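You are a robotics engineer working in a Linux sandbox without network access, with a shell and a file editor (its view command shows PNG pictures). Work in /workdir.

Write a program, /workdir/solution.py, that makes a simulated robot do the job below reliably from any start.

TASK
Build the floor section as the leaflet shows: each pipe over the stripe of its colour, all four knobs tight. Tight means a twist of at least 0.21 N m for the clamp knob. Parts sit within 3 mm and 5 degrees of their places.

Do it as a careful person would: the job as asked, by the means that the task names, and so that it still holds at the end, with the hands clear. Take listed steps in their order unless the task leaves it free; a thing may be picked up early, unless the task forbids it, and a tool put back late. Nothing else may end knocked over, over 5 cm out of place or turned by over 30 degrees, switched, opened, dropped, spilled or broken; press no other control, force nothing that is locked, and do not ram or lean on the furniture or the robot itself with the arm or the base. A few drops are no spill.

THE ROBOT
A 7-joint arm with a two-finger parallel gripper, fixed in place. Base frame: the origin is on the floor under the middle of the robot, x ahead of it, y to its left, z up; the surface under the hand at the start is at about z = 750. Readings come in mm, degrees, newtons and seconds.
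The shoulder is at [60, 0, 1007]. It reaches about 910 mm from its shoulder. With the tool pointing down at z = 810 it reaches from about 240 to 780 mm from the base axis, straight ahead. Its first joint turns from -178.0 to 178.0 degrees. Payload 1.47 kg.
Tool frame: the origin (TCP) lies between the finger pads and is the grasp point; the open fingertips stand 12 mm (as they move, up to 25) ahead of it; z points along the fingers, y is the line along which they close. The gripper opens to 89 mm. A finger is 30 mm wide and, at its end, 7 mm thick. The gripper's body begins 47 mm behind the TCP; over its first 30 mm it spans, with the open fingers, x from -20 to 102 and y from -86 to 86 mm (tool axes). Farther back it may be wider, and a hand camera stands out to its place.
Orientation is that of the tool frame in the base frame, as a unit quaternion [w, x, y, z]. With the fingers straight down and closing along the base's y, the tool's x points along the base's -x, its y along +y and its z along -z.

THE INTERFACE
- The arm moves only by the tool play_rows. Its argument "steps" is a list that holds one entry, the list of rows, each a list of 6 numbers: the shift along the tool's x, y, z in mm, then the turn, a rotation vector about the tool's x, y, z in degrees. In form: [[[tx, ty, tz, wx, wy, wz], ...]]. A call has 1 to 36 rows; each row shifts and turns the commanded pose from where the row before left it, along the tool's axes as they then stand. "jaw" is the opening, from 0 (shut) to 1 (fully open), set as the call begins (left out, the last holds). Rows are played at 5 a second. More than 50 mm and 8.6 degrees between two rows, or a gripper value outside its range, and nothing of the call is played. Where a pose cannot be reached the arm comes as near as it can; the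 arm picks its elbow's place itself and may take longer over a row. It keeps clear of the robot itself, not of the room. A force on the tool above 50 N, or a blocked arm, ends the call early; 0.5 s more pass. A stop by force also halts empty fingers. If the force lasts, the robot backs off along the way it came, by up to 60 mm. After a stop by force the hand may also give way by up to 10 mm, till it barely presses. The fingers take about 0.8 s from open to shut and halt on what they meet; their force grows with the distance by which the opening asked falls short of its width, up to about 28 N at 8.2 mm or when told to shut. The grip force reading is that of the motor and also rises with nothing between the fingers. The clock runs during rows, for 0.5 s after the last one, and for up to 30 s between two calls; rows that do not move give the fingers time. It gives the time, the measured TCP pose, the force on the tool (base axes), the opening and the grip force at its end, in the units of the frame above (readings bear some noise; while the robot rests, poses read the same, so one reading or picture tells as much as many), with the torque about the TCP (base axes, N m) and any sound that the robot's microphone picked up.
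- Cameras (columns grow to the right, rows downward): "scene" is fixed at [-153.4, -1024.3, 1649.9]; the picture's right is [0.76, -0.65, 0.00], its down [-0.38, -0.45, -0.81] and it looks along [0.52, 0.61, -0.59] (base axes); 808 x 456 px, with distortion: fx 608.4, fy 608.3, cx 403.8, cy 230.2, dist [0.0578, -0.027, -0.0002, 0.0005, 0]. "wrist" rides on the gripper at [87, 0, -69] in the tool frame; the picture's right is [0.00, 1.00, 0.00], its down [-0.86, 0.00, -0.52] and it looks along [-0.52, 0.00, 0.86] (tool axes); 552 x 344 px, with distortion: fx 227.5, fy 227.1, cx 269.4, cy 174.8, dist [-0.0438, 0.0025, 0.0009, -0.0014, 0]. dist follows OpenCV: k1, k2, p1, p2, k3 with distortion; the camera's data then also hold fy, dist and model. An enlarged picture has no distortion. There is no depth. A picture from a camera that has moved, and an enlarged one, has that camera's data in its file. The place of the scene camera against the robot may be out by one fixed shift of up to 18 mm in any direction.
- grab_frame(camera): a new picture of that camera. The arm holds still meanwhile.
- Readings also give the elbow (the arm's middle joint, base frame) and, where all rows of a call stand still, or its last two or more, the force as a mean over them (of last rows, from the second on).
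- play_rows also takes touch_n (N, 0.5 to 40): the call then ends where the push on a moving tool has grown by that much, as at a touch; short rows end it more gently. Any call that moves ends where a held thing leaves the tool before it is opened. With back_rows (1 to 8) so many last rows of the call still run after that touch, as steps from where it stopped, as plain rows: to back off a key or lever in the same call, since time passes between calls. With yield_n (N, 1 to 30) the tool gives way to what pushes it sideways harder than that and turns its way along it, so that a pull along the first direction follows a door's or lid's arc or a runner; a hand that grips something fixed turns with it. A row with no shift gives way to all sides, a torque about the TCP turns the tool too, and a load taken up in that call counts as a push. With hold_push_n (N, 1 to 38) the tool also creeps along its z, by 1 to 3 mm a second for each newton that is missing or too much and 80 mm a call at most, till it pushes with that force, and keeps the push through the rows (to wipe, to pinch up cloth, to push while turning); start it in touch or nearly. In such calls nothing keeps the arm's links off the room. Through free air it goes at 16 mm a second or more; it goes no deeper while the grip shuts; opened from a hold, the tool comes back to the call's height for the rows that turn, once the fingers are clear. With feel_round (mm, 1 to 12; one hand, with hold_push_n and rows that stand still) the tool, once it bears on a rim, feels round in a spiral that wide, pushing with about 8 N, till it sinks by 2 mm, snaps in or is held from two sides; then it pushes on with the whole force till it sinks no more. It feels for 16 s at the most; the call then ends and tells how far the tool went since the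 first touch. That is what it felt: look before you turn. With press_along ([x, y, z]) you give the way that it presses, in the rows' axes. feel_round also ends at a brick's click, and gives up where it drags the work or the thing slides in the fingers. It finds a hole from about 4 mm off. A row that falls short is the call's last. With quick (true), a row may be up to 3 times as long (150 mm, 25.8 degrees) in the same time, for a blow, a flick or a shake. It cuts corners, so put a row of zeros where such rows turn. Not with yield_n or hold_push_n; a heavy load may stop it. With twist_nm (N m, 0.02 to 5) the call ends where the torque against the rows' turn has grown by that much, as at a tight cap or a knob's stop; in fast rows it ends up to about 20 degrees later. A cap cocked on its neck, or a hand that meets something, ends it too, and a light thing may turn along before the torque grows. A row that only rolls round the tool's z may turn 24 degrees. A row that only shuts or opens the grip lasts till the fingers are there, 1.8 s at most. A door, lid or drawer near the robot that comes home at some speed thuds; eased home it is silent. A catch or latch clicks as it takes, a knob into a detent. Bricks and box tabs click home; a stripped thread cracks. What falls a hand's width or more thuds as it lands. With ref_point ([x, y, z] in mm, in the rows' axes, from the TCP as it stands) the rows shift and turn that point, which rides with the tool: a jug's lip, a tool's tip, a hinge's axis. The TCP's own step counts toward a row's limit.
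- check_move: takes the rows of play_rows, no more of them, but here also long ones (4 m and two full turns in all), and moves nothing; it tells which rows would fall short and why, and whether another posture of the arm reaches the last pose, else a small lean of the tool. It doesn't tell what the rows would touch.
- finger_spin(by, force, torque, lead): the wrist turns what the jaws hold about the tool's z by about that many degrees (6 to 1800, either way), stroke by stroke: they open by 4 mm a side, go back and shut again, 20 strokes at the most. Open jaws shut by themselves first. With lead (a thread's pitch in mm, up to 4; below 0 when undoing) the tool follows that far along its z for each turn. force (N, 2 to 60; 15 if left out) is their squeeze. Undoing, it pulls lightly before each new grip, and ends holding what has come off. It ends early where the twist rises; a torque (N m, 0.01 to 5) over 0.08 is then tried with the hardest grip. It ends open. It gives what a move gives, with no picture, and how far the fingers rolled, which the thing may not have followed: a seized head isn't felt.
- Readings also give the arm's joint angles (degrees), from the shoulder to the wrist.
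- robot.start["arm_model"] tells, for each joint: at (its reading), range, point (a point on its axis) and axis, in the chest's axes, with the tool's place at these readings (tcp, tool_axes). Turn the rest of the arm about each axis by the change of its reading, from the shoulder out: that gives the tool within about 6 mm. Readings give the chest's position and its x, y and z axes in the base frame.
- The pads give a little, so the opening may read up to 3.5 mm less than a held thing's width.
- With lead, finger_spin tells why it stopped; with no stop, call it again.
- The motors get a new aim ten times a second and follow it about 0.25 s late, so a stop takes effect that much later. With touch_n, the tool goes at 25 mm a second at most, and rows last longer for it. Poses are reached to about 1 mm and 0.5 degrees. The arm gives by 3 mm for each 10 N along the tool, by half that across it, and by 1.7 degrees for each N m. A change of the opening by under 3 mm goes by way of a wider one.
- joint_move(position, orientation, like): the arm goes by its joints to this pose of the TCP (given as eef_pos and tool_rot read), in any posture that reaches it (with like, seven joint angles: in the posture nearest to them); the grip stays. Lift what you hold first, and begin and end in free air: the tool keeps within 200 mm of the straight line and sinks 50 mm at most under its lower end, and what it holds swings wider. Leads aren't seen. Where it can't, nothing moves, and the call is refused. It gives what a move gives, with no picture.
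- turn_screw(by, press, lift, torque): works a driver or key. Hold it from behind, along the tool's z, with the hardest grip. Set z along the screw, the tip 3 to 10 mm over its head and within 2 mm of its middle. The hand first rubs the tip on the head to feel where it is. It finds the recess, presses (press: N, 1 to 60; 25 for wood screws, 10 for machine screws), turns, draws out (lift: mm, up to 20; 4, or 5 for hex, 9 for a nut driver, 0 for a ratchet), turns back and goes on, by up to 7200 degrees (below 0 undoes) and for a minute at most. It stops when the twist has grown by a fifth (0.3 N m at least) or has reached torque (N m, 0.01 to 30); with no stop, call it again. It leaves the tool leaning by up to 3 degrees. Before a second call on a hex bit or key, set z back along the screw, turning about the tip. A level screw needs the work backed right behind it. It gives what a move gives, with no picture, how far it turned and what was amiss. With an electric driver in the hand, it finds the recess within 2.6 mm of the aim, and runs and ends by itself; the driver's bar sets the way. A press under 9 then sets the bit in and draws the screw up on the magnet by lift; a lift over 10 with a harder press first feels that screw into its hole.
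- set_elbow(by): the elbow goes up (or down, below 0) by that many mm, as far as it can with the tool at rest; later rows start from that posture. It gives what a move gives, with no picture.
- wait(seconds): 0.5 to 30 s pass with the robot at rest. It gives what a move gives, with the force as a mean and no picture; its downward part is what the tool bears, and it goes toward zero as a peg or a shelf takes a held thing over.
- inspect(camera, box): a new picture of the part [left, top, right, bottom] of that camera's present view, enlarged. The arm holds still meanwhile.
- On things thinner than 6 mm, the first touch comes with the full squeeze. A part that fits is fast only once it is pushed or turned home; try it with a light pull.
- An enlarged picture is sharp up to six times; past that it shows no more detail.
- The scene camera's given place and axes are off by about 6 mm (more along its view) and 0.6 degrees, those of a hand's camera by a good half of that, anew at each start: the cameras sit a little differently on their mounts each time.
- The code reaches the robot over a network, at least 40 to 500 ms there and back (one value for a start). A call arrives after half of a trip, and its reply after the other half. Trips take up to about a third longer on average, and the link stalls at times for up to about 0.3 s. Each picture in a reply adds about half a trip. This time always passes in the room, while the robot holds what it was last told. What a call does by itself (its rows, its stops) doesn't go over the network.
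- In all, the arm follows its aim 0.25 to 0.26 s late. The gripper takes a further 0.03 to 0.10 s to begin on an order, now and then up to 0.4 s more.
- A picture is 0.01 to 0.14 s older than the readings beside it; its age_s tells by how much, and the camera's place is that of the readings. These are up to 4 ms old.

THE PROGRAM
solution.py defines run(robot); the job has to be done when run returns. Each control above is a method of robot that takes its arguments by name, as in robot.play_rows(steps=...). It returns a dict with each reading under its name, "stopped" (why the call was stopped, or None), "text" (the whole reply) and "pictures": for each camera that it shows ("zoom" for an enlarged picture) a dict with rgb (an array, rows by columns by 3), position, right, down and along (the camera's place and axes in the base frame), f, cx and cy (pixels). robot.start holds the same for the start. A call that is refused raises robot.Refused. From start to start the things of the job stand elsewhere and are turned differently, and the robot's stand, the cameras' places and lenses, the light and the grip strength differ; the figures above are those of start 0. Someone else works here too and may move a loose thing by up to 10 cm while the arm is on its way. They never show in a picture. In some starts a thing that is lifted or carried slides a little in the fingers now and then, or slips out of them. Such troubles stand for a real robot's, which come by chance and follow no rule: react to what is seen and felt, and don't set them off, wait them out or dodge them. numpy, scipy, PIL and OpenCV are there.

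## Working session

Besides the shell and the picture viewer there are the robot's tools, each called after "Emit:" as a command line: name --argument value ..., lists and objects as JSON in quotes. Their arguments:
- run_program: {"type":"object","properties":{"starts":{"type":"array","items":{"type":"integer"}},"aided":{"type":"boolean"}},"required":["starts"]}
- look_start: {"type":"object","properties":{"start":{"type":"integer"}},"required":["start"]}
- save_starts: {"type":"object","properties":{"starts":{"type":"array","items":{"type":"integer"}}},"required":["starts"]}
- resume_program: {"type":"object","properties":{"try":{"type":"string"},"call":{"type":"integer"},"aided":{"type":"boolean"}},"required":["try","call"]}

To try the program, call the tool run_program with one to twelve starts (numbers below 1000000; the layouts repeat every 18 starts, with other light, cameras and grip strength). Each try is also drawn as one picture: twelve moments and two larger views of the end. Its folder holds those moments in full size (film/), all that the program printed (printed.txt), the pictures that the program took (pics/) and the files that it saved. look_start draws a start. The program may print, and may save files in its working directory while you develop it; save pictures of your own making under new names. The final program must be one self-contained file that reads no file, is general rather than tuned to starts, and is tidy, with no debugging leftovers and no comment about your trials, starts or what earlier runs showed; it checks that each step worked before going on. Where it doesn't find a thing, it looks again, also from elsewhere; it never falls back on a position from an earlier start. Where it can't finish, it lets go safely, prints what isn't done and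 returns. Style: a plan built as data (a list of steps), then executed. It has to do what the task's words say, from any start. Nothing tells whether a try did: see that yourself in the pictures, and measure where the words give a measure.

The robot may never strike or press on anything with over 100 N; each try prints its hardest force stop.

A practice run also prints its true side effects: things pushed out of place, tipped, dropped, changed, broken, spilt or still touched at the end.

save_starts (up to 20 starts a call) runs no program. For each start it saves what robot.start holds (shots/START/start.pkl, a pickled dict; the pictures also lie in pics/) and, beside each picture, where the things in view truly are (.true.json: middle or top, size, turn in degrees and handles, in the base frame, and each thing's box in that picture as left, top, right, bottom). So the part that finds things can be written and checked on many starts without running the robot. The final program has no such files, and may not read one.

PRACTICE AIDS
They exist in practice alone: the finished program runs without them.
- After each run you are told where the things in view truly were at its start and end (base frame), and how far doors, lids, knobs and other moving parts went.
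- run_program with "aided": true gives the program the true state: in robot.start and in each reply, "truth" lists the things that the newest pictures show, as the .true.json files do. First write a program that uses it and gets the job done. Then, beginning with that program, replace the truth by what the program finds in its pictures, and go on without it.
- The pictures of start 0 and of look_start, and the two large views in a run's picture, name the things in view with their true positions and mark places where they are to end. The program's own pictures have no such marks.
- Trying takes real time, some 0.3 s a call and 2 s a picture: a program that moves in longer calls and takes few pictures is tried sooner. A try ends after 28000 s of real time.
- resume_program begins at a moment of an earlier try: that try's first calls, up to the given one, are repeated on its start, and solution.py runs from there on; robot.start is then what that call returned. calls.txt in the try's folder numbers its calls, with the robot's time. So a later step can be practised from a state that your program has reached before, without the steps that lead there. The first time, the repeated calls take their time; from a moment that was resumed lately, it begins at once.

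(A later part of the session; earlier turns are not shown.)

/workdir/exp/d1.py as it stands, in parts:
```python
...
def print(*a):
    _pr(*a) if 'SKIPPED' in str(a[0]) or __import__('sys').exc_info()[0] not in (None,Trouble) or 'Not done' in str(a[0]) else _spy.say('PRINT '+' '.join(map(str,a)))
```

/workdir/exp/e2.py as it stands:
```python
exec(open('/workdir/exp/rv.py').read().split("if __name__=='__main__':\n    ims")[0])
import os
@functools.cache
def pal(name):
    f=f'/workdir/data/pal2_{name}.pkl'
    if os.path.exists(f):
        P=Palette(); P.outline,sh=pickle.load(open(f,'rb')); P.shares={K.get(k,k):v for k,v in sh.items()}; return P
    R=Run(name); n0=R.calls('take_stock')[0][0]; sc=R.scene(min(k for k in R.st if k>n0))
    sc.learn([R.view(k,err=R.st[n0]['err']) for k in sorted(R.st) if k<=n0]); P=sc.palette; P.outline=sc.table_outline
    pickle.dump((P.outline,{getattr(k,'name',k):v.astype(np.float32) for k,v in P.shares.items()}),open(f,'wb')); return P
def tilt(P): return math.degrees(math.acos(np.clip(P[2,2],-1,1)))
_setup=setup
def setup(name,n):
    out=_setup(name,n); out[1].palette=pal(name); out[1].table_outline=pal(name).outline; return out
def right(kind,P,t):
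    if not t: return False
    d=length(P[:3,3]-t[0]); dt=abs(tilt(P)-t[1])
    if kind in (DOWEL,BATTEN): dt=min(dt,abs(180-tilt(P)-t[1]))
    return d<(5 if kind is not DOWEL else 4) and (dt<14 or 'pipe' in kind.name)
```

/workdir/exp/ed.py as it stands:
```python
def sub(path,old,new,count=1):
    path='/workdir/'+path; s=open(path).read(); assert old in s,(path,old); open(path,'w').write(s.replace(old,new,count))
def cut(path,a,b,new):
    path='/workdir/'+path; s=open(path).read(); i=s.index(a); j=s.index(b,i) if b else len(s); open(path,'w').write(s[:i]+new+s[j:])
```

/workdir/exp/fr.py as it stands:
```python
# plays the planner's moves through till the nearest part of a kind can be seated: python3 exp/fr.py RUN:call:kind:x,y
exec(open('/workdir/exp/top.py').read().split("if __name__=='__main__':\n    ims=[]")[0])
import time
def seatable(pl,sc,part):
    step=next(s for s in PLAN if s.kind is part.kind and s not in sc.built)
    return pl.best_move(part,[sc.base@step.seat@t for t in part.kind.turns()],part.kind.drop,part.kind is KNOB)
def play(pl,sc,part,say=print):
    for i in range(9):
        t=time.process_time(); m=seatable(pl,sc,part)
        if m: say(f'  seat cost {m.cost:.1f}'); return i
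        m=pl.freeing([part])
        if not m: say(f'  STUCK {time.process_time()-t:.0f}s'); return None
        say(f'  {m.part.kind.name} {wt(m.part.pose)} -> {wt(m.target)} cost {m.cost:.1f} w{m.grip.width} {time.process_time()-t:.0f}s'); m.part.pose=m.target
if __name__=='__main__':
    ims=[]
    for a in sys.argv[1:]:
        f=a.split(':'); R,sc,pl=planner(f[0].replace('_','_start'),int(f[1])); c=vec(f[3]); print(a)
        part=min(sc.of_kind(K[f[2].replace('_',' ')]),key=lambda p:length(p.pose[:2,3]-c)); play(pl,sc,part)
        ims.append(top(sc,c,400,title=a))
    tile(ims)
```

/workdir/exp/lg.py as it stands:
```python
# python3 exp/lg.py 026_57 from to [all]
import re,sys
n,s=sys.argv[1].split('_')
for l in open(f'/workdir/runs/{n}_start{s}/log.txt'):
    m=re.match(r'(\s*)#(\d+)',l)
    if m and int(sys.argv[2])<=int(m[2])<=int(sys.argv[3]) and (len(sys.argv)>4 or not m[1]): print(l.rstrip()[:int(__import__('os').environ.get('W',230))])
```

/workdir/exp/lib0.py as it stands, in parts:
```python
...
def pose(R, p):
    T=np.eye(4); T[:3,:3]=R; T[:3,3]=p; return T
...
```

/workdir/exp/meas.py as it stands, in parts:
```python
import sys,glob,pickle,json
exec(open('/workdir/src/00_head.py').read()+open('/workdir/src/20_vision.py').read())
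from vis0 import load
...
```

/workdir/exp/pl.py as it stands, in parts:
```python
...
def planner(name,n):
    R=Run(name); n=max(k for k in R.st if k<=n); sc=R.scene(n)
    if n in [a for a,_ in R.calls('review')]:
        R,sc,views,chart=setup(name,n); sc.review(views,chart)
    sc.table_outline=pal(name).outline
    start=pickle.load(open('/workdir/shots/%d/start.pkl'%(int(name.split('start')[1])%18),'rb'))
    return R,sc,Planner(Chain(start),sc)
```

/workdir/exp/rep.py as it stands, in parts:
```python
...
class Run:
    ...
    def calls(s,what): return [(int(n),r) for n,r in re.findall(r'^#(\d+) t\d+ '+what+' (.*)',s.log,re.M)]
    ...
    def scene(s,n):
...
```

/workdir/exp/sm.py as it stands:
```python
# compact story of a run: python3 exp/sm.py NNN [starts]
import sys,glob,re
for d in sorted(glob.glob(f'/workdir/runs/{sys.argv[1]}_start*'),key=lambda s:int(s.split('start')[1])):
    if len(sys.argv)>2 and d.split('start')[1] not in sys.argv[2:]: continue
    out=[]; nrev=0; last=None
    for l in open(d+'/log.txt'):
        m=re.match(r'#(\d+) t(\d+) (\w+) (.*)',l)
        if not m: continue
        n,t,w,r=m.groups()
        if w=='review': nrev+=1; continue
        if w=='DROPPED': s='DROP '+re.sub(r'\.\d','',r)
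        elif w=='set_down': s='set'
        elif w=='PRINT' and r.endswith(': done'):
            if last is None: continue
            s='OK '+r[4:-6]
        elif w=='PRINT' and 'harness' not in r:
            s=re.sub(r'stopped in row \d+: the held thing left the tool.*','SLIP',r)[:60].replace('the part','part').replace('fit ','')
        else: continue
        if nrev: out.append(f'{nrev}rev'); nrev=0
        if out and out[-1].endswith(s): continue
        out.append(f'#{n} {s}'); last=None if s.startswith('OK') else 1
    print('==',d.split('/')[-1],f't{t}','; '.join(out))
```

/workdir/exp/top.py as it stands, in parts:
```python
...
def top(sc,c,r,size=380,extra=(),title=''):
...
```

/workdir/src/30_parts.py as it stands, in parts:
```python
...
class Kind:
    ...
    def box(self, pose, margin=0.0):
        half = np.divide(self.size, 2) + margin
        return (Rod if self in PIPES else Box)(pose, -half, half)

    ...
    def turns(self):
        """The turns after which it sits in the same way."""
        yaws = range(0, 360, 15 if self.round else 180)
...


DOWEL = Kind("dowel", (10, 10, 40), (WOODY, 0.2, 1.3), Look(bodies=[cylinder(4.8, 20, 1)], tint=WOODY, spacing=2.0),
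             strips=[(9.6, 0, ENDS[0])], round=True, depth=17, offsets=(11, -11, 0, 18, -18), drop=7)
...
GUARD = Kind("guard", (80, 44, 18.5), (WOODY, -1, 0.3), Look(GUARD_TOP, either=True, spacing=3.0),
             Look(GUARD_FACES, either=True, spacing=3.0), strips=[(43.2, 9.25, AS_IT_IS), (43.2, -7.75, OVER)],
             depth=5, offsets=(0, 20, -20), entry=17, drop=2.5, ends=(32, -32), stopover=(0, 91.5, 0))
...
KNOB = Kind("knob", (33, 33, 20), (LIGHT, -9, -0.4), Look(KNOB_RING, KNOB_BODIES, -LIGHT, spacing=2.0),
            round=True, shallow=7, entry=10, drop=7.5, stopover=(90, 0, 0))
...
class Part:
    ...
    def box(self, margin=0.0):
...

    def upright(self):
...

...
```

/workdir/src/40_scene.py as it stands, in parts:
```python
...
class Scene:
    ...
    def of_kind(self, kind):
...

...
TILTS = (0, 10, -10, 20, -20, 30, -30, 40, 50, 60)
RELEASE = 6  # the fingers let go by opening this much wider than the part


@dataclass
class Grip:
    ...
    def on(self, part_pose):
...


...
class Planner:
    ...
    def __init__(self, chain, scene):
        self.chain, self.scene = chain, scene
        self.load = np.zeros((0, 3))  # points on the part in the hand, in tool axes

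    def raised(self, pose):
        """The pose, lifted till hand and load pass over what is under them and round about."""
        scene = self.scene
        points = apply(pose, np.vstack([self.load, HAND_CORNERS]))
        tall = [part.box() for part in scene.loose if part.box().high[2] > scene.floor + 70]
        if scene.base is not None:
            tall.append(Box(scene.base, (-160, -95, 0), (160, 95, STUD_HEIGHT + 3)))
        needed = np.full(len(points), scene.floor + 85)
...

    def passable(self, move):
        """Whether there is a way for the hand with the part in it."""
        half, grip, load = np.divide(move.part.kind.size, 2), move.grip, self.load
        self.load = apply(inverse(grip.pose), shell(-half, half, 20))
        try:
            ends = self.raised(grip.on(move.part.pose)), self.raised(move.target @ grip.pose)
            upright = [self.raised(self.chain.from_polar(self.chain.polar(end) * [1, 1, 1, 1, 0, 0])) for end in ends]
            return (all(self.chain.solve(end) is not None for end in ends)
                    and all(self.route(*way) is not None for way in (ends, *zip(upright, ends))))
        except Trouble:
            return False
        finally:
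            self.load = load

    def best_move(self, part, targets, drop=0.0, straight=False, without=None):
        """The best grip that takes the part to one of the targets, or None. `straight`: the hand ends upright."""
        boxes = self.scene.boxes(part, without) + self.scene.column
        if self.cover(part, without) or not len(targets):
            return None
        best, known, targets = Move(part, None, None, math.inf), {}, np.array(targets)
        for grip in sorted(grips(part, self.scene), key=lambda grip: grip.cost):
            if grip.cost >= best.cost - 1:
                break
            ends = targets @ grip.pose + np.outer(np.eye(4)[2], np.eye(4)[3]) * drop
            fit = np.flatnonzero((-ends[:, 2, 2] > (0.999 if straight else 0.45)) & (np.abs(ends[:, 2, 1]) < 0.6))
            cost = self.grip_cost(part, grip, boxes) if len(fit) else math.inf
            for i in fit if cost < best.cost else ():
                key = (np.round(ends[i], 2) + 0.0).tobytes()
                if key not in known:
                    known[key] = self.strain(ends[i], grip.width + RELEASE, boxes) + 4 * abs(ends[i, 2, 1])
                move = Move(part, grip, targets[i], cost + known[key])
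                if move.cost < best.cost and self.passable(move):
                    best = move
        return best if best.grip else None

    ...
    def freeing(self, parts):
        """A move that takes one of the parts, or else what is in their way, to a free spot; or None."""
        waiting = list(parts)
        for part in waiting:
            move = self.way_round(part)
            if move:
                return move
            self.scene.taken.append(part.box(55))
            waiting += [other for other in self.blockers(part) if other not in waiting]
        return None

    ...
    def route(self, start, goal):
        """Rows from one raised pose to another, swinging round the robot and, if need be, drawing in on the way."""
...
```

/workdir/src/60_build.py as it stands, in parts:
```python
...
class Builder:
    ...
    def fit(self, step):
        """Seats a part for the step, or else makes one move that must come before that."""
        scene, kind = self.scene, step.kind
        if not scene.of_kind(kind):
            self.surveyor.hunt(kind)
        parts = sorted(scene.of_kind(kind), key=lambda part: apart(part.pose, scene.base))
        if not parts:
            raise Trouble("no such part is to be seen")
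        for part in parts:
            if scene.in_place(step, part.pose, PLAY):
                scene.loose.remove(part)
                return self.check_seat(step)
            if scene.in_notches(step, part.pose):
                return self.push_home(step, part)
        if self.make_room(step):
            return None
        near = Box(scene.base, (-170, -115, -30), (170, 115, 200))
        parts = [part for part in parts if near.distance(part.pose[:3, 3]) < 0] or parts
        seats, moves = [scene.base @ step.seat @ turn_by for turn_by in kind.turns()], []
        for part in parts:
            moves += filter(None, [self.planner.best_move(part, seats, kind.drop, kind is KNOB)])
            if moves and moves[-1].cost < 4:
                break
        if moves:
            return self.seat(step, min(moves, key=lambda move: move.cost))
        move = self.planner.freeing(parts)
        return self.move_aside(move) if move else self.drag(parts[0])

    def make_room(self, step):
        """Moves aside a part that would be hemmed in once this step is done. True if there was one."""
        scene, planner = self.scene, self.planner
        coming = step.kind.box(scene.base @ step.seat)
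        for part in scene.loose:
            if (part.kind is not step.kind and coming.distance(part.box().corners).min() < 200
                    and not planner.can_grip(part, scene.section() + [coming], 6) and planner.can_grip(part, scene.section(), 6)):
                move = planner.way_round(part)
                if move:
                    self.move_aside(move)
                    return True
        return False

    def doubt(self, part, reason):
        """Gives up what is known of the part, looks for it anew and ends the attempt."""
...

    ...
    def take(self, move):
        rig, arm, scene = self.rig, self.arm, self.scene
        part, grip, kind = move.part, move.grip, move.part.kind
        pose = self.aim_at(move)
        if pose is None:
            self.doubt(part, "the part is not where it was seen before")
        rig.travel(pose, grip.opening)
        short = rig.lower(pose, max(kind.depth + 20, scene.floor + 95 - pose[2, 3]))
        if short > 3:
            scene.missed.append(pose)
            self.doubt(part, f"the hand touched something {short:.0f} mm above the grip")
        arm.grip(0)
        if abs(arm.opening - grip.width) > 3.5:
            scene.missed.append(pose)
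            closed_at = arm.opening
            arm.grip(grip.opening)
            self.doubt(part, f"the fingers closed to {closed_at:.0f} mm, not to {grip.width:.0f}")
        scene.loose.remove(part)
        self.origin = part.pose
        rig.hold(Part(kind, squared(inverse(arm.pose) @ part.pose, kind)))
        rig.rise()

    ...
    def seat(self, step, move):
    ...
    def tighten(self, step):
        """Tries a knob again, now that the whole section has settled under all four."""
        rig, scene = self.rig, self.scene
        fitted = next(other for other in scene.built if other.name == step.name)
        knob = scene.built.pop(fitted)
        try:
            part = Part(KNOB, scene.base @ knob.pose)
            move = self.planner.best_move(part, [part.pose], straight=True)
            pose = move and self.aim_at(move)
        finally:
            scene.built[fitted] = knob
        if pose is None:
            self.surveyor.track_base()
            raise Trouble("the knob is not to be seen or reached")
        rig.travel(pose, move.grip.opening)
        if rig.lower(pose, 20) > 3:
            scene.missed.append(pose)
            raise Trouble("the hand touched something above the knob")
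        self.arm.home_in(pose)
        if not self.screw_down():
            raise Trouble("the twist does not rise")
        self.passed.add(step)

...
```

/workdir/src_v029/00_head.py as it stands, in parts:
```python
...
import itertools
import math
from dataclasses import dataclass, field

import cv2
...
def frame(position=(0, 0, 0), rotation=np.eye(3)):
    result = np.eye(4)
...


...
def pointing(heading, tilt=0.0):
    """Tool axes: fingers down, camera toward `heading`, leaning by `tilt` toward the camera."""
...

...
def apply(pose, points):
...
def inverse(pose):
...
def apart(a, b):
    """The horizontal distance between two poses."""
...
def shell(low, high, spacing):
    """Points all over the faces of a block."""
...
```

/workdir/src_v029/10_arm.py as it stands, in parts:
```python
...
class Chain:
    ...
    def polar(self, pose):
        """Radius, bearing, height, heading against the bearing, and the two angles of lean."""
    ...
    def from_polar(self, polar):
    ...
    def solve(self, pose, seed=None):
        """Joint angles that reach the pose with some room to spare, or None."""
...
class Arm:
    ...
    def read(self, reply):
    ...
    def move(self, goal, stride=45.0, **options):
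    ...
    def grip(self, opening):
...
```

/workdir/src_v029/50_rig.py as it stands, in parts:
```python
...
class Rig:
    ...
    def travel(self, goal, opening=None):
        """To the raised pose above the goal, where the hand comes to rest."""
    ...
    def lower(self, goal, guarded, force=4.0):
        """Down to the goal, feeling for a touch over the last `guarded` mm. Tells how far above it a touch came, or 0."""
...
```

```bash
cd /workdir; grep -n "no clear way" -B6 runs/026_start70/log.txt | cut -c1-260 | head -40; cat exp/pl.py; cat exp/t1.py | head -30
```

```text
210-   #210 t365 play_rows 12 {} [266.1, 517.2, 904.2] F[0.3, -0.4, 1.1] op16.7 g0.0 
211-   #212 t368 play_rows 14 {} [276.2, 534.6, 903.9] F[-0.4, 0.2, 0.0] op16.7 g0.1 
212-#213 t368 review 5 views at [280.4 519.5] r165 5s GONE [] UNBUILT [] NEW dowel [280.1 519.8 754.9] y-9 t90 0.87 TRUE-est [-0.1  0.2  0.1] tilt 90 MISSING []
213-   #214 t381 joint_move  {} [275.9, 534.4, 904.7] F[-0.2, 1.0, 0.0] op16.7 g0.0 
214-   #215 t386 play_rows 25 {} [272.0, 467.7, 863.3] F[0.2, 0.6, 0.0] op16.7 g0.0 
215-#216 t386 aim_at dowel sup 1.00 n 49
216:#216 t386 PRINT fit dowel 6: there is no clear way for the hand
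217-   #217 t394 play_rows 3 {} [272.4, 466.7, 863.5] F[-0.3, -0.9, -0.5] op16.7 g0.0 
218-#218 t394 aim_at dowel sup 1.00 n 49
219:#218 t394 PRINT fit dowel 6: there is no clear way for the hand
220-   #219 t403 play_rows 3 {} [272.4, 466.7, 863.4] F[0.9, -0.1, -0.5] op16.7 g0.0 
221-#220 t403 aim_at dowel sup 1.00 n 49
222:#220 t403 PRINT fit dowel 6: there is no clear way for the hand
223-   #221 t407 play_rows 3 {} [272.4, 466.7, 864.6] F[1.0, 0.7, -0.3] op16.7 g0.0 
224-#222 t407 aim_at dowel sup 1.00 n 49
225:#222 t407 PRINT fit dowel 6: there is no clear way for the hand
226-   #223 t414 play_rows 3 {} [271.9, 467.5, 864.3] F[-0.3, -0.5, -0.7] op16.7 g0.1 
227-#224 t414 aim_at dowel sup 1.00 n 49
228:#224 t414 PRINT fit dowel 6: there is no clear way for the hand
229-   #225 t421 play_rows 3 {} [272.3, 467.0, 864.6] F[0.0, 0.3, -0.2] op16.7 g0.0 
230-#226 t421 aim_at dowel sup 1.00 n 49
231:#226 t421 PRINT fit dowel 6: there is no clear way for the hand
232-   #227 t428 play_rows 3 {} [272.3, 467.0, 864.5] F[0.5, 0.0, 0.3] op16.7 g0.1 
233-#228 t428 aim_at dowel sup 1.00 n 49
234:#228 t428 PRINT fit dowel 6: there is no clear way for the hand
235-   #229 t435 play_rows 3 {} [271.4, 466.5, 864.6] F[0.0, -0.1, 0.7] op16.7 g0.1 
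236-#230 t435 aim_at dowel sup 1.00 n 49
237:#230 t435 PRINT fit dowel 6: there is no clear way for the hand
238-   #231 t443 play_rows 3 {} [272.2, 466.9, 864.5] F[0.4, -1.0, 0.1] op16.7 g0.1 
239-#232 t443 aim_at dowel sup 1.00 n 49
240:#232 t443 PRINT fit dowel 6: there is no clear way for the hand
exec(open('/workdir/exp/e2.py').read())
def planner(name,n):
    R=Run(name); n=max(k for k in R.st if k<=n); sc=R.scene(n)
    if n in [a for a,_ in R.calls('review')]:
        R,sc,views,chart=setup(name,n); sc.review(views,chart)
    sc.table_outline=pal(name).outline
    start=pickle.load(open('/workdir/shots/%d/start.pkl'%(int(name.split('start')[1])%18),'rb'))
    return R,sc,Planner(Chain(start),sc)
exec(open('/workdir/exp/fr.py').read().split("if __name__=='__main__':\n    ims=[]\n    for a in sys.argv[1:]:\n        f=a.split(':'); R,sc,pl=planner(f[0].replace('_','_start'),int(f[1])); c=")[0])
for n,at in ((145,[402.5,-106.4,834]),(175,[403,-104.2,830.8])):
    R,sc,pl=planner('026_start55',n)
    part=min(sc.of_kind(DOWEL),key=lambda p:length(p.pose[:2,3]-[413,-94]))
    mv=seatable(pl,sc,part) or pl.freeing([part])
    g=mv.grip.on(part.pose); print(mv.cost,g[:3,3],pl.chain.polar(g),g[:3,:3].round(2).tolist(),mv.grip.opening,tip_length(24))
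    T=frame(at,g[:3,:3])
    for x,y in STUDS: print('stud top in tool',apply(inverse(T)@sc.base,[x,y,91]))
    print([(p.kind.name,p.pose[:3,3].round().tolist()) for p in sc.loose if length(p.pose[:2,3]-at[:2])<150])
    print([(t['name'],t['centre']) for t in R.truth(n) if length(np.array(t['centre'][:2])-at[:2])<150])
```

```bash
cd /workdir; python3 - <<'E'
exec(open('/workdir/exp/ed.py').read())
sub('src/00_head.py','import math\n','import math\nimport time\n')
sub('src/40_scene.py','''            upright = [self.raised(self.chain.from_polar(self.chain.polar(end) * [1, 1, 1, 1, 0, 0])) for end in ends]
            return (all(self.chain.solve(end) is not None for end in ends)
                    and all(self.route(*way) is not None for way in (ends, *zip(upright, ends))))
''','''            return (all(self.chain.solve(end) is not None for end in ends)
                    and all(self.route(*way) is not None for way in (ends, *((self.before(end), end) for end in ends))))
''')
sub('src/40_scene.py','''    def passable(self, move):
''','''    def before(self, pose):
        """A pose near this one, upright and in easy reach, such as the hand comes from."""
        radius, bearing, z, heading = self.chain.polar(pose)[:4]
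        return self.raised(self.chain.from_polar([np.clip(radius, 340, 580), bearing, z, heading, 0, 0]))

    def passable(self, move):
''')
sub('src/40_scene.py','''        self.load = np.zeros((0, 3))  # points on the part in the hand, in tool axes
''','''        self.load = np.zeros((0, 3))  # points on the part in the hand, in tool axes
        self.deadline = math.inf      # the processor time at which a search ends with what it has found

    def begin_search(self):
        self.deadline = time.process_time() + PATIENCE

    def out_of_time(self):
        return time.process_time() > self.deadline
''')
sub('src/40_scene.py','''RELEASE = 6  # the fingers let go by opening this much wider than the part
''','''RELEASE = 6     # the fingers let go by opening this much wider than the part
PATIENCE = 100  # s, for one search for a move
''')
sub('src/40_scene.py','''            if grip.cost >= best.cost - 1:
''','''            if grip.cost >= best.cost - 1 or self.out_of_time():
''')
sub('src/60_build.py','''        rig.travel(pose, grip.opening)
        short = rig.lower(pose, max(kind.depth + 20, scene.floor + 95 - pose[2, 3]))
        if short > 3:
            scene.missed.append(pose)
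            self.doubt(part, f"the hand touched something {short:.0f} mm above the grip")
        arm.grip(0)
        if abs(arm.opening - grip.width) > 3.5:
            scene.missed.append(pose)
            closed_at = arm.opening
            arm.grip(grip.opening)
            self.doubt(part, f"the fingers closed to {closed_at:.0f} mm, not to {grip.width:.0f}")
''','''        scene.missed.append(pose)  # till it has worked
        rig.travel(pose, grip.opening)
        short = rig.lower(pose, max(kind.depth + 20, scene.floor + 95 - pose[2, 3]))
        if short > 3:
            self.doubt(part, f"the hand touched something {short:.0f} mm above the grip")
        arm.grip(0)
        if abs(arm.opening - grip.width) > 3.5:
            closed_at = arm.opening
            arm.grip(grip.opening)
            self.doubt(part, f"the fingers closed to {closed_at:.0f} mm, not to {grip.width:.0f}")
        scene.missed.pop()
''')
E
cat exp/rv.py | head -50; ls -d runs/0{24,26,29}_* data/0{21,23}* | tr '\n' ' '
```

```text
# replays a review: RUN call [n views]
exec(open('/workdir/exp/rep.py').read().split("if __name__")[0])
import time
def desc(p): return f'{p.kind.name} {p.pose[:3,3]} y{yaw_of(p.pose):.0f} t{math.degrees(math.acos(np.clip(p.pose[2,2],-1,1))):.0f} '+(f'{p.fit.support:.2f} n{p.fit.count}' if hasattr(p,'fit') else '')
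def setup(name,n):
    R=Run(name); m=re.search(rf'^#{n} t\d+ review (\d+) views at \[(.*?)\] r(\d+)',R.log,re.M)
    ns=[k for k in sorted(R.st) if k<=n][-(int(m[1]) if m else 5):]; sc=R.scene(ns[-1]); views=[R.view(k) for k in ns]
    c,r=(vec(m[2]),float(m[3])) if m else (np.mean([v.ground(v.centre,765)[:2] for v in views],axis=0),170)
    return R,sc,views,Chart(views,c-r,c+r,sc.leaflet)
def paint(views,sc,before=()):
    ims=[]
    for v in views:
        im=v.rgb.copy()
        for p in sc.loose: draw(v,p.look(),p.pose,(0,255,255) if p in before else (0,255,0),im)
        ims.append(im)
    return ims
if __name__=='__main__':
    ims=[]
    for n in sys.argv[2:]:
        R,sc,views,chart=setup(sys.argv[1],int(n)); before=list(sc.loose); print('missing',[k.name for k in KIT if sc.missing(k)]); t=time.time()
        sc.review(views,chart); print(f'{time.time()-t:.0f}s gone',[desc(p) for p in before if p not in sc.loose],'new',[desc(p) for p in sc.loose if p not in before],'missing',[k.name for k in KIT if sc.missing(k)])
        ims+=paint(views,sc,before)[:6]; ims+=[0*ims[0]]*(-len(ims)%3)
    sheet(ims,3,.95)
data/021_start18 data/021_start20 data/021_start21 data/021_start22 data/021_start24 data/021_start25 data/021_start27 data/021_start29 data/021_start31 data/021_start32 data/021_start33 data/021_start35 data/023_start19 data/023_start20 data/023_start22 data/023_start23 data/023_start24 data/023_start26 data/023_start27 data/023_start28 data/023_start30 data/023_start32 data/023_start34 data/023_start35 runs/024_start36 runs/024_start37 runs/024_start38 runs/024_start39 runs/024_start41 runs/024_start43 runs/024_start44 runs/024_start46 runs/024_start47 runs/024_start49 runs/024_start51 runs/024_start53 runs/026_start54 runs/026_start55 runs/026_start56 runs/026_start57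 runs/026_start58 runs/026_start60 runs/026_start63 runs/026_start65 runs/026_start66 runs/026_start68 runs/026_start69 runs/026_start70 runs/029_start72 runs/029_start73 runs/029_start74 runs/029_start75 runs/029_start76 runs/029_start77 runs/029_start78 runs/029_start79 runs/029_start80 runs/029_start81 runs/029_start82 runs/029_start83 
```

```bash
cd /workdir; python3 - <<'E'
exec(open('/workdir/exp/ed.py').read())
sub('src/60_build.py','''        for part in parts:
            moves += filter''','''        for part in parts:
            self.planner.begin_search()
            moves += filter''')
sub('src/60_build.py','''        coming = step.kind.box(scene.base @ step.seat)
''','''        coming = step.kind.box(scene.base @ step.seat)
        planner.begin_search()
''')
sub('src/60_build.py','''            part = Part(KNOB, scene.base @ knob.pose)
''','''            part = Part(KNOB, scene.base @ knob.pose)
            self.planner.begin_search()
''')
sub('src/40_scene.py','''        waiting = list(parts)
''','''        waiting = list(parts)
        self.begin_search()
''')
E
cat > exp/all.py <<'E'
# plans the whole job offline from the survey of a run; prints slow or missing moves
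exec(open('/workdir/exp/top.py').read().split("if __name__=='__main__':\n    ims=[]")[0])
import time
from multiprocessing import Pool
def job(name):
    R=Run(name); n0=R.calls('take_stock')[0][0]; R,sc,pl=planner(name,min(k for k in R.st if k>n0)); out=[]; T=time.process_time(); worst=0
    fails=collections.Counter(); old=pl.passable
    def pa(m): r=old(m); fails[r]+=1; return r
    pl.passable=pa
    for step in PLAN:
        if step.action!='fit': continue
        for attempt in range(5):
            kind=step.kind; t=time.process_time(); parts=sorted(sc.of_kind(kind),key=lambda p:apart(p.pose,sc.base)); moves=[]
            if not parts: out.append(f'{step.name} none'); break
            for part in parts:
                pl.begin_search(); moves+=filter(None,[pl.best_move(part,[sc.base@step.seat@x for x in kind.turns()],kind.drop,kind is KNOB)])
                if moves and moves[-1].cost<4: break
            if moves:
                m=min(moves,key=lambda m:m.cost); sc.loose.remove(m.part); sc.built[step]=Part(kind,step.seat); worst=max(worst,m.cost)
            else:
                m=pl.freeing(parts); out.append(f'{step.name} free {m and round(m.cost,1)}')
                if m: m.part.pose=m.target
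            if time.process_time()-t>5: out.append(f'{step.name} SLOW {time.process_time()-t:.0f}')
            if moves or not m: break
    return f'{name} L{int(name.split("start")[1])%18} {time.process_time()-T:.0f}s worst {worst:.1f} blocked {fails[False]} {out}'
for r in Pool(2).imap(job,sys.argv[1:]): print(r,flush=True)
E
OMP_NUM_THREADS=1 timeout 550 python3 exp/all.py $(for s in 72 73 74 75 76 77 78 79 80 81 82 83; do echo 029_start$s; done) 026_start66 024_start49 026_start68 026_start69 026_start70 024_start53
```

```text
029_start72 L0 6s worst 4.9 blocked 0 ['guard 3 free 7.6']
029_start73 L1 11s worst 9.4 blocked 0 ['knob 4 free 4.0']
029_start74 L2 8s worst 5.1 blocked 448 ['knob 4 free 3.3']
029_start75 L3 9s worst 5.1 blocked 0 []
029_start76 L4 5s worst 5.9 blocked 0 []
029_start77 L5 6s worst 5.6 blocked 0 ['knob 4 free 4.6']
029_start78 L6 7s worst 4.1 blocked 0 ['knob 4 free 2.3']
029_start79 L7 9s worst 9.5 blocked 6 ['guard 3 free None']
029_start80 L8 4s worst 3.1 blocked 0 []
029_start81 L9 6s worst 5.1 blocked 0 []
029_start82 L10 5s worst 7.2 blocked 4 []
029_start83 L11 10s worst 11.6 blocked 0 ['knob 4 free 2.0']
026_start66 L12 7s worst 3.3 blocked 0 ['knob 4 free 2.2']
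024_start49 L13 4s worst 5.1 blocked 0 []
026_start68 L14 4s worst 3.3 blocked 4 []
026_start69 L15 5s worst 5.0 blocked 0 []
026_start70 L16 283s worst 11.5 blocked 447 ['dowel 6 free 0.0', 'dowel 6 SLOW 126', 'dowel 6 free None', 'dowel 6 SLOW 151']
024_start53 L17 4s worst 3.1 blocked 3 []
```

```bash
cd /workdir; cat > exp/t1.py <<'E'
exec(open('/workdir/exp/top.py').read().split("if __name__=='__main__':\n    ims=[]")[0])
import time
name='026_start70'; R=Run(name); n0=R.calls('take_stock')[0][0]; R,sc,pl=planner(name,min(k for k in R.st if k>n0))
for p in sc.of_kind(DOWEL): print(wt(p.pose), pl.chain.polar(frame(p.pose[:3,3],pointing(0)))[:2])
part=[p for p in sc.of_kind(DOWEL) if not p.upright()][0]
step=[s for s in PLAN if s.kind is DOWEL][5]
old=pl.passable; N=[0]
def pa(move):
    r=old(move); N[0]+=1
    if N[0]<25:
        g=move.grip; ends=pl.raised(g.on(move.part.pose)),pl.raised(move.target@g.pose); why=[]
        for w in (ends,*((pl.before(e),e) for e in ends)):
            try: pl.route(*w); why.append('ok')
            except Trouble: why.append('NO')
        print(r,round(move.cost,1),pl.chain.polar(ends[0]).round(),pl.chain.polar(ends[1]).round(),why,pl.chain.solve(ends[0]).round(),pl.chain.solve(ends[1]).round())
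    else: raise SystemExit
    return r
pl.passable=pa
print(pl.best_move(part,[sc.base@step.seat@x for x in DOWEL.turns()],DOWEL.drop))
E
OMP_NUM_THREADS=1 python3 exp/t1.py; python3 exp/sm.py 026 70 | cut -c1-220 | head -30
```

```text
[473.7 468.7 770.1  -0.    0.  -48.6] [625.2  48.6]
[456.3 511.5 770.1  -0.   -0.  141.5] [647.1  52.2]
[271.8 201.6 770.1   0.   -0.  -59.2] [292.5  43.6]
[ 377.6  238.5  770.1   -0.     0.  -159.8] [397.3  36.9]
[ 428.1  301.8  770.1    0.    -0.  -134.8] [476.1  39.3]
[360.1 251.6 754.9  37.1 104.8 104.8] [391.7  40. ]
None
== 026_start70 t444 1rev; #197 set; 1rev; #216 dowel 6: there is no clear way for the hand; #232 SKIPPED dowel 6; #233 Not done: joist 1, joist 2, joist 3, red pip
```

```bash
cd /workdir; sed -i 's/^step=/sc.loose=[p for p in sc.loose if p.kind is not DOWEL or p is part]; sc.built={s:Part(DOWEL,s.seat) for s in PLAN[:5]}\nstep=/' exp/t1.py; sed -i 's/^print(pl.best_move.*/print(pl.best_move(part,[sc.base@step.seat@x for x in DOWEL.turns()],DOWEL.drop)); print(pl.freeing([part]))/' exp/t1.py; OMP_NUM_THREADS=1 python3 exp/t1.py; W=250 python3 exp/lg.py 026_70 175 214
```

```text
[473.7 468.7 770.1  -0.    0.  -48.6] [625.2  48.6]
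[456.3 511.5 770.1  -0.   -0.  141.5] [647.1  52.2]
[271.8 201.6 770.1   0.   -0.  -59.2] [292.5  43.6]
[ 377.6  238.5  770.1   -0.     0.  -159.8] [397.3  36.9]
[ 428.1  301.8  770.1    0.    -0.  -134.8] [476.1  39.3]
[360.1 251.6 754.9  37.1 104.8 104.8] [391.7  40. ]
None
True 0.0 [402.  40. 903.  11.  -0.   0.] [620.  67. 859. -15.  -0.  -0.] ['ok', 'ok', 'ok'] [ 40.  -8.   0. 137.  -0.  51. -11.] [67. 35.  0. 86.  0. 59. 15.]
False 12.5 [591.  67. 858. -16. -17. -58.] [ 528.   53.  861. -143.   18.  -24.] ['NO', 'NO', 'ok'] [  70.   18.    0.  125. -142.   27.  155.] [ 49.  10.   1. 131.  51.  24.  95.]
False 11.7 [591.  67. 858. -16. -17. -58.] [556.  52. 861. -52.  24.  18.] ['NO', 'NO', 'ok'] [  70.   18.    0.  125. -142.   27.  155.] [44. 40.  0. 77. 20. 85. 38.]
False 10.3 [591.  67. 858. -16. -17. -58.] [560.  53. 861. -38.  18.  24.] ['NO', 'NO', 'ok'] [  70.   18.    0.  125. -142.   27.  155.] [46. 46.  0. 67. 15. 93. 28.]
False 10.3 [591.  67. 858. -16. -17. -58.] [562.  53. 861. -23.  12.  28.] ['NO', 'NO', 'ok'] [  70.   18.    0.  125. -142.   27.  155.] [49. 51.  0. 58.  9. 99. 18.]
False 10.2 [591.  67. 858. -16. -17. -58.] [564.  54. 861.  -9.   5.  30.] ['NO', 'NO', 'ok'] [  70.   18.    0.  125. -142.   27.  155.] [ 52.  55.   0.  52.   4. 103.   7.]
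False 10.2 [591.  67. 858. -16. -17. -58.] [564.  54. 861.   6.  -3.  30.] ['NO', 'NO', 'ok'] [  70.   18.    0.  125. -142.   27.  155.] [ 55.  55.  -0.  51.  -2. 104.  -5.]
False 10.3 [591.  67. 858. -16. -17. -58.] [563.  55. 861.  20. -10.  28.] ['ok', 'NO', 'ok'] [  70.   18.    0.  125. -142.   27.  155.] [ 59.  52.  -0.  56.  -8. 100. -16.]
False 10.3 [591.  67. 858. -16. -17. -58.] [560.  55. 861.  35. -17.  25.] ['ok', 'NO', 'ok'] [  70.   18.    0.  125. -142.   27.  155.] [ 62.  47.  -0.  65. -14.  94. -26.]
False 10.3 [591.  67. 858. -16. -17. -58.] [557.  56. 861.  49. -23.  19.] ['ok', 'NO', 'ok'] [  70.   18.    0.  125. -142.   27.  155.] [ 64.  42.  -0.  75. -19.  87. -36.]
False 10.4 [591.  67. 858. -16. -17. -58.] [552.  56. 861.  64. -27.  13.] ['ok', 'NO', 'ok'] [  70.   18.    0.  125. -142.   27.  155.] [ 66.  36.  -0.  86. -24.  78. -45.]
False 10.4 [591.  67. 858. -16. -17. -58.] [548.  56. 861.  79. -29.   6.] ['ok', 'NO', 'ok'] [  70.   18.    0.  125. -142.   27.  155.] [ 67.  29.  -1.  97. -30.  69. -54.]
False 10.5 [591.  67. 858. -16. -17. -58.] [542.  56. 861.  94. -30.  -2.] ['ok', 'NO', 'ok'] [  70.   18.    0.  125. -142.   27.  155.] [ 67.  24.  -1. 107. -35.  59. -62.]
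False 10.6 [591.  67. 858. -16. -17. -58.] [537.  56. 861. 109. -28. -10.] ['ok', 'NO', 'ok'] [  70.   18.    0.  125. -142.   27.  155.] [ 66.  18.  -0. 116. -41.  49. -71.]
False 10.6 [591.  67. 858. -16. -17. -58.] [533.  56. 861. 124. -25. -17.] ['ok', 'NO', 'ok'] [  70.   18.    0.  125. -142.   27.  155.] [ 63.  14.  -1. 123. -46.  38. -81.]
False 10.7 [591.  67. 858. -16. -17. -58.] [529.  55. 861. 140. -19. -23.] ['ok', 'NO', 'ok'] [  70.   18.    0.  125. -142.   27.  155.] [ 59.  10.  -1. 130. -51.  26. -93.]
False 10.8 [591.  67. 858. -16. -17. -58.] [ 529.   61.  861. -151.   15.  -26.] ['NO', 'NO', 'ok'] [  70.   18.    0.  125. -142.   27.  155.] [ 59.   9.   1. 132.  52.  18. 103.]
False 10.5 [591.  67. 858. -16. -17. -58.] [546.  59. 861. -89.  30.   0.] ['NO', 'NO', 'ok'] [  70.   18.    0.  125. -142.   27.  155.] [ 48.  26.   1. 103.  33.  62.  60.]
False 10.4 [591.  67. 858. -16. -17. -58.] [551.  60. 861. -75.  29.   8.] ['NO', 'NO', 'ok'] [  70.   18.    0.  125. -142.   27.  155.] [49. 32.  1. 93. 28. 72. 51.]
False 10.4 [591.  67. 858. -16. -17. -58.] [556.  60. 861. -60.  26.  15.] ['NO', 'NO', 'ok'] [  70.   18.    0.  125. -142.   27.  155.] [50. 38.  0. 82. 23. 81. 43.]
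False 10.3 [591.  67. 858. -16. -17. -58.] [560.  60. 861. -45.  21.  21.] ['NO', 'NO', 'ok'] [  70.   18.    0.  125. -142.   27.  155.] [52. 44.  0. 72. 18. 89. 33.]
False 10.3 [591.  67. 858. -16. -17. -58.] [563.  61. 861. -31.  15.  26.] ['NO', 'NO', 'ok'] [  70.   18.    0.  125. -142.   27.  155.] [55. 49.  0. 61. 12. 97. 23.]
False 10.2 [591.  67. 858. -16. -17. -58.] [565.  61. 861. -16.   8.  29.] ['NO', 'NO', 'ok'] [  70.   18.    0.  125. -142.   27.  155.] [ 58.  54.   0.  53.   7. 102.  13.]
False 10.2 [591.  67. 858. -16. -17. -58.] [566.  61. 861.  -1.   1.  30.] ['NO', 'NO', 'ok'] [  70.   18.    0.  125. -142.   27.  155.] [ 61.  56.   0.  49.   1. 105.   1.]
#175 t302 check_hold dowel still 1.00 [-0.   0.1  0.1] r-0.1 slid 1.00 [-0.   0.1  0.1] r-0.1  TRUE-est [-0.1 -0.4 -0.7] tilt 0
#175 t302 mark 1.00 n 32 [-0.4 -0.3]
#180 t307 home_in [-0.39, -0.55, 0.08, 0.15, -0.14, -0.07] aim [ 0.7 -2.3  0.4  0.2 -0.  -0.2]
#181 t310 peck (0, 0) gap 0.7 end -2.0
#187 t317 track_base True [495.35, 19.71, -94.85]
#187 t317 seat_fit dowel 5 views 1 sup 0.94 n 16 d [-0.1  0.9  0. ]
#187 t317 PRINT fit dowel 5: done
#192 t328 aim_at dowel sup 1.00 n 49
#197 t339 take dowel at [360.  251.3 754.9  37.3 104.6 104.6] cost 0.0 held [-11.9   0.   20.7 -69.1  69.4 -69.3] TRUE-est [0.  0.7 0.1] tilt 90
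#197 t339 set_down at [280.  520.  755.1   9.6 122.6 122.6] tool [576.1  67.3 775.8  13.6  -0.1  -0.1]
#213 t368 review 5 views at [280.4 519.5] r165 5s GONE [] UNBUILT [] NEW dowel [280.1 519.8 754.9] y-9 t90 0.87 TRUE-est [-0.1  0.2  0.1] tilt 90 MISSING []
```

```bash
cd /workdir; python3 - <<'E'
exec(open('/workdir/exp/ed.py').read())
cut('src/40_scene.py','    def before(self, pose):','    def best_move(','''    def connected(self, start, goal):
        try:
            self.route(start, goal)
        except Trouble:
            return False
        return self.chain.solve(goal) is not None

    def approachable(self, pose):
        """Whether the hand gets above the pose from an upright one in easy reach."""
        radius, bearing, z, heading = self.chain.polar(pose)[:4]
        upright = self.chain.from_polar([np.clip(radius, 340, 580), bearing, z, heading, 0, 0])
        return self.connected(self.raised(upright), self.raised(pose))

    def passable(self, move):
        """Whether there is a way for the hand with the part in it."""
        half, grip, load = np.divide(move.part.kind.size, 2), move.grip, self.load
        self.load = apply(inverse(grip.pose), shell(-half, half, 20))
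        start, goal = self.raised(grip.on(move.part.pose)), self.raised(move.target @ grip.pose)
        passable = self.chain.solve(start) is not None and self.approachable(goal) and self.connected(start, goal)
        self.load = load
        return passable

''')
sub('src/40_scene.py','for i in fit if cost < best.cost else ():','for i in fit if cost < best.cost and self.approachable(grip.on(part.pose)) else ():')
E
grep -n "def best_move" -B3 -A3 src/40_scene.py | head -20
OMP_NUM_THREADS=1 timeout 550 python3 exp/all.py 026_start70 023_start34 029_start79 029_start74 029_start83
```

```text
328-        self.load = load
329-        return passable
330-
331:    def best_move(self, part, targets, drop=0.0, straight=False, without=None):
332-        """The best grip that takes the part to one of the targets, or None. `straight`: the hand ends upright."""
333-        boxes = self.scene.boxes(part, without) + self.scene.column
334-        if self.cover(part, without) or not len(targets):
026_start70 L16 17s worst 11.5 blocked 1 ['dowel 6 free 0.1', 'dowel 6 SLOW 9']
023_start34 L16 12s worst 11.5 blocked 1 ['dowel 6 free 0.1']
029_start79 L7 9s worst 9.5 blocked 6 ['guard 3 free None']
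029_start74 L2 8s worst 5.1 blocked 304 ['knob 4 free 3.3']
029_start83 L11 12s worst 11.6 blocked 0 ['knob 4 free 2.0']
```

```bash
cd /workdir; grep -n "take guard\|set_down" runs/029_start79/log.txt | cut -c1-200; cat > exp/t1.py <<'E'
exec(open('/workdir/exp/top.py').read().split("if __name__=='__main__':\n    ims=[]")[0])
import time
name='029_start79'; R=Run(name); n=R.calls('aim_at guard')[2][0]; R,sc,pl=planner(name,n)
step=[s for s in PLAN if s.kind is GUARD][2]
print([s.name for s in sc.built if s.kind is GUARD])
for part in sc.of_kind(GUARD):
  print(wt(part.pose))
  for step in [s for s in PLAN if s.kind is GUARD]:
    sc.built={s:p for s,p in sc.built.items() if s.kind is not GUARD}
    m=pl.best_move(part,[sc.base@step.seat@x for x in GUARD.turns()],GUARD.drop); print(step.name,m and (m.cost,pl.chain.polar(m.grip.on(part.pose))))
  print(pl.freeing([part]))
E
OMP_NUM_THREADS=1 python3 exp/t1.py
```

```text
270:#251 t394 set_down at [ 460.  -440.   759.4    0.     0.   150. ] tool [509.6 -50.8 779.2  20.8   0.   -0.1]
360:#326 t526 take guard at [ 546.7 -377.7  759.6    0.    -0.   130.8] cost 0.6 held [  0.6   0.   27.2   0.  179.8   0. ]
386:#347 t558 take guard at [ 323.6 -474.8  759.6   -0.     0.    62.1] cost 1.0 held [ -0.6  -0.   27.6  -0.  179.9  -0. ]
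425:#383 t632 take guard at [ 722.3 -306.2  759.6    0.    -0.   -25. ] cost 3.2 held [  -0.5    0.    28.  -179.3   -0.   -15.5]
['guard 1', 'guard 2']
[ 722.3 -306.1  759.6    0.    -0.   -24.9]
guard 1 (np.float64(3.128859553082584), array([726. , -24.8, 787. ,  -0.1,  -0. , -10. ]))
guard 2 (np.float64(3.111888492181695), array([726. , -24.8, 787. ,  -0.1,  -0. , -10. ]))
guard 3 (np.float64(3.1926945868643566), array([726. , -24.8, 787. ,  -0.1,  -0. , -10. ]))
Move(part=Part(kind=Kind(name='guard', size=(80, 44, 18.5), shade=(array([ 1.,  0., -1.]), -1, 0.3), look=<__main__.Look object at 0x7fd97cd88b50>, all_round=<__main__.Look object at 0x7fd97cd91400>, strips=[(43.2, 9.25, array([[1., 0., 0., 0.],
       [0., 1., 0., 0.],
       [0., 0., 1., 0.],
       [0., 0., 0., 1.]])), (43.2, -7.75, array([[ 1.,  0.,  0.,  0.],
       [ 0., -1., -0.,  0.],
       [ 0.,  0., -1.,  0.],
       [ 0.,  0.,  0.,  1.]]))], round=False, depth=5, shallow=0.0, offsets=(0, 20, -20), entry=17, drop=2.5, rolls=(0,), ends=(32, -32), stopover=(0, 91.5, 0)), pose=array([[   0.9,    0.4,   -0. ,  722.3],
       [  -0.4,    0.9,   -0. , -306.1],
       [   0. ,    0. ,    1. ,  759.6],
       [   0. ,    0. ,    0. ,    1. ]]), sure=True), grip=Grip(pose=array([[ 1. ,  0. ,  0.2, -3.5],
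       [ 0. , -1. ,  0. ,  0. ],
       [ 0.2,  0. , -1. , 27.4],
       [ 0. ,  0. ,  0. ,  1. ]]), roll=array([[1., 0., 0., 0.],
       [0., 1., 0., 0.],
       [0., 0., 1., 0.],
       [0., 0., 0., 1.]]), width=44, opening=58, cost=2.0), target=array([[   0.7,    0.7,    0. ,  560. ],
       [  -0.7,    0.7,    0. , -380. ],
       [   0. ,    0. ,    1. ,  759.6],
       [   0. ,    0. ,    0. ,    1. ]]), cost=np.float64(2.0081797819418523))
```

```bash
cd /workdir; python3 exp/sm.py 029 74 75 76 80 82 | cut -c1-900; W=230 python3 exp/lg.py 029_75 346 470 | cut -c1-230; grep -n "def score" -A8 src/20_vision.py; grep -n "class Fit" -A22 src/20_vision.py
```

```text
== 029_start74 t1696 #210 joist 1: the fingers are empty; 1rev; #240 OK joist 1; 1rev; #545 set; #582 OK knob 4; 1rev; #646 The floor section is built.
== 029_start75 t1864 1rev; #237 joist 2: SLIP; 1rev; #271 OK joist 2; #346 guard 1: SLIP; 2rev; #389 OK guard 1; 2rev; #443 guard 3: the fingers closed to 45 mm, not to 80; #463 OK guard 3; 2rev; #487 batten 1: part is not where it was seen before; #505 OK batten 1; 1rev; #736 The floor section is built.
== 029_start76 t1705 2rev; #504 knob 2: the fingers closed to 0 mm, not to 33; #538 OK knob 2; 1rev; #666 The floor section is built.
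== 029_start80 t1786 1rev; #339 guard 2: SLIP; 1rev; #372 OK guard 2; 2rev; #621 The floor section is built.
== 029_start82 t1526 #325 guard 2: SLIP; 1rev; #358 OK guard 2; 2rev; #604 The floor section is built.
#346 t566 PRINT fit guard 1: stopped in row 6: the held thing left the tool; the commanded pose is now the measured one
#358 t585 review 5 views at [ 480.4 -324. ] r247 6s GONE [('batten', [405.0, -280.0, 759.0])] UNBUILT [] NEW batten [ 284.  -286.   757.2] y3 t0 0.84 | guard [ 503.  -260.5  766.2] y178 t24 0.98 MISSING []
#368 t607 review 5 views at [ 503.  -260.5] r165 0s GONE [] UNBUILT [] NEW guard [ 503.  -260.6  766.9] y178 t24 0.92 MISSING []
#370 t614 aim_at guard sup 0.83 n 82
#375 t624 take guard at [ 613.  -382.7  759.4   -0.    -0.   112.5] cost 0.8 held [ -0.   -0.   27.8  -0.  179.9  -0. ]
#377 t628 track_base True [437.62, 15.23, -91.77]
#378 t628 check_hold guard still 0.79 [ 0.1  0.2 -0.7] r0.6 slid 0.79 [ 0.1  0.2 -0.7] r0.6
#383 t634 home_in [0.1, 0.5, 0.91, -0.12, 0.15, 0.18] aim [ 0.2 -0.  -0.2  0.   0.   0.2]
#384 t636 peck (0, 0) gap -0.9 end 4.5
#384 t636 centre 0.1
#389 t640 track_base True [437.6, 15.36, -91.79]
#389 t640 seat_fit guard 1 views 1 sup 0.85 n 82 d [-0.1 -1.4  0. ]
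#389 t640 PRINT fit guard 1: done
#391 t645 aim_at guard sup 0.83 n 82
#397 t657 take guard at [ 319.  -439.8  759.4    0.    -0.   166.7] cost 0.8 held [   0.1   -0.    28.2   -0.  -179.9   -0. ]
#399 t660 track_base True [437.9, 15.26, -91.82]
#400 t660 check_hold guard still 0.86 [ 0.   0.3 -0.1] r0.1 slid 0.86 [ 0.   0.3 -0.1] r0.1
#405 t666 home_in [0.13, -0.15, -0.1, 0.0, 0.34, 0.36] aim [0.5 0.  0.6 0.  0.4 0.2]
#406 t668 peck (0, 0) gap 0.1 end 3.3
#406 t668 centre 0.7
#407 t669 centre 0.7
#408 t670 centre -1.7
#415 t677 track_base True [437.51, 15.5, -91.79]
#415 t677 seat_fit guard 2 views 1 sup 0.89 n 82 d [ 0.8 -0.2 -0.3]
#415 t677 PRINT fit guard 2: done
#417 t682 aim_at guard sup 1.00 n 82
#433 t712 review 5 views at [ 502.6 -260.7] r248 20s GONE [('batten', [284.0, -286.0, 757.0])] UNBUILT [] NEW batten [ 275.8 -302.8  759.2] y3 t0 0.90 | guard [ 488.8 -279.8  767. ] y2 t24 0.87 MISSING []
#443 t747 review 5 views at [ 488.8 -279.8] r165 14s GONE [] UNBUILT [] NEW guard [ 489.  -279.5  767. ] y2 t23 0.82 MISSING []
#443 t747 PRINT fit guard 3: the fingers closed to 45 mm, not to 80
#445 t768 aim_at guard sup 1.00 n 82
#450 t778 take guard at [ 488.5 -279.8  767.   -23.2    0.1    2.3] cost 1.1 held [   0.5   -0.    28.6 -180.    -0.     0.1]
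#452 t780 track_base True [437.71, 15.02, -91.81]
#453 t780 check_hold guard still 0.63 [0.1 0.2 0. ] r0.4 slid 0.63 [0.1 0.2 0. ] r0.4
#456 t784 home_in [-0.12, -0.3, -0.39, 0.11, 0.06, -0.09] aim [ 1.  -0.3 -0.1 -0.1 -0.1  0.1]
#457 t787 peck (0, 0) gap 0.2 end 2.8
#457 t787 centre -1.0
#458 t788 centre 0.2
#463 t792 track_base True [437.54, 15.19, -91.77]
#463 t792 seat_fit guard 3 views 1 sup 0.91 n 82 d [-0.3 -0.6  0.1]
#463 t792 PRINT fit guard 3: done
236:    def score(self):
237-        return (self.support + self.fill / 2) * self.count / (self.count + 4)
238-
239-    def rank(self):
240-        """The score, with a bonus for lying flat."""
241-        return self.score() + 0.1 * (np.abs(self.pose[2, :3]).max() > 0.99999)
242-
243-
244-def settle(views, look, pose, freedom, reach=2.0, axes=np.eye(3), screens=(), pivot=None):
227:class Fit:
228-    pose: np.ndarray
229-    support: float  # the share of the edges in view that were found in their places
230-    count: int      # how many edge points were in view
231-    fill: float = 0.0  # how far the colours within those edges bear it out, from -1 to 1
232-
233-    def merit(self):
234-        return (self.support - 0.5) * self.count
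235-
236-    def score(self):
237-        return (self.support + self.fill / 2) * self.count / (self.count + 4)
238-
239-    def rank(self):
240-        """The score, with a bonus for lying flat."""
241-        return self.score() + 0.1 * (np.abs(self.pose[2, :3]).max() > 0.99999)
242-
243-
244-def settle(views, look, pose, freedom, reach=2.0, axes=np.eye(3), screens=(), pivot=None):
245-    """Fits the pose to the edges. `freedom` tells how far it is free along and about each axis."""
246-    if not views:
247-        return Fit(pose, 0.0, 0)
248-    freedom = np.asarray(freedom, float)
249-    free = np.flatnonzero(freedom)
```

```bash
cd /workdir; W=200 python3 exp/lg.py 029_75 470 505 | cut -c1-260; OMP_NUM_THREADS=1 python3 exp/rv.py 029_start75 358 2>&1 | cut -c1-400
```

```text
#473 t811 seat_fit red pipe 1 views 5 sup 0.88 n 476 d [-0.3  0.5 -0.1]
#473 t811 seat_fit blue pipe 1 views 5 sup 0.92 n 436 d [-0.3 -0.1 -0.1]
#473 t811 seat_fit guard 1 views 5 sup 0.88 n 374 d [-0.9 -1.1  0.1]
#473 t811 seat_fit guard 2 views 5 sup 0.87 n 410 d [ 1.6 -0.1 -0.2]
#473 t811 seat_fit guard 3 views 5 sup 0.87 n 375 d [ 0.4 -0.7  0. ]
#473 t811 review 5 views at [437.5  15.2] r248 2s GONE [] UNBUILT [] NEW  MISSING []
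#473 t811 PRINT inspect pipes and guards: done
#476 t821 aim_at batten sup 0.48 n 172
#487 t841 review 5 views at [ 275.8 -302.8] r248 8s GONE [] UNBUILT [] NEW batten [ 396.  -296.3  759.2] y-177 t0 0.86 MISSING []
#487 t841 PRINT fit batten 1: the part is not where it was seen before
#489 t856 aim_at batten sup 0.95 n 172
#494 t866 take batten at [ 395.8 -295.9  759.2   -0.    -0.  -176.9] cost 1.2 held [   0.1    0.    19.9    0.  -180.    -0. ]
#496 t870 track_base True [437.6, 15.53, -91.96]
#497 t870 check_hold batten still 0.65 [-0.   0.1 -0.9] r0.1 slid 0.65 [-0.   0.1 -0.9] r0.1
#499 t873 home_in [-0.1, 0.32, -0.03, 0.16, 0.17, -0.01] aim [0. 0. 0. 0. 0. 0.]
#500 t876 peck (0, 0) gap 0.8 end -2.0
#505 t881 track_base True [437.2, 15.5, -91.79]
#505 t881 seat_fit batten 1 views 1 sup 0.76 n 162 d [ 0.5  0.3 -0.4]
#505 t881 PRINT fit batten 1: done
missing ['guard']
6s gone ['batten [ 405.1 -279.8  759.2] y3 t0 '] new ['batten [ 284.  -286.   757.2] y3 t0 0.84 n374', 'guard [ 503.  -260.5  766.2] y-2 t24 0.98 n381'] missing []
```

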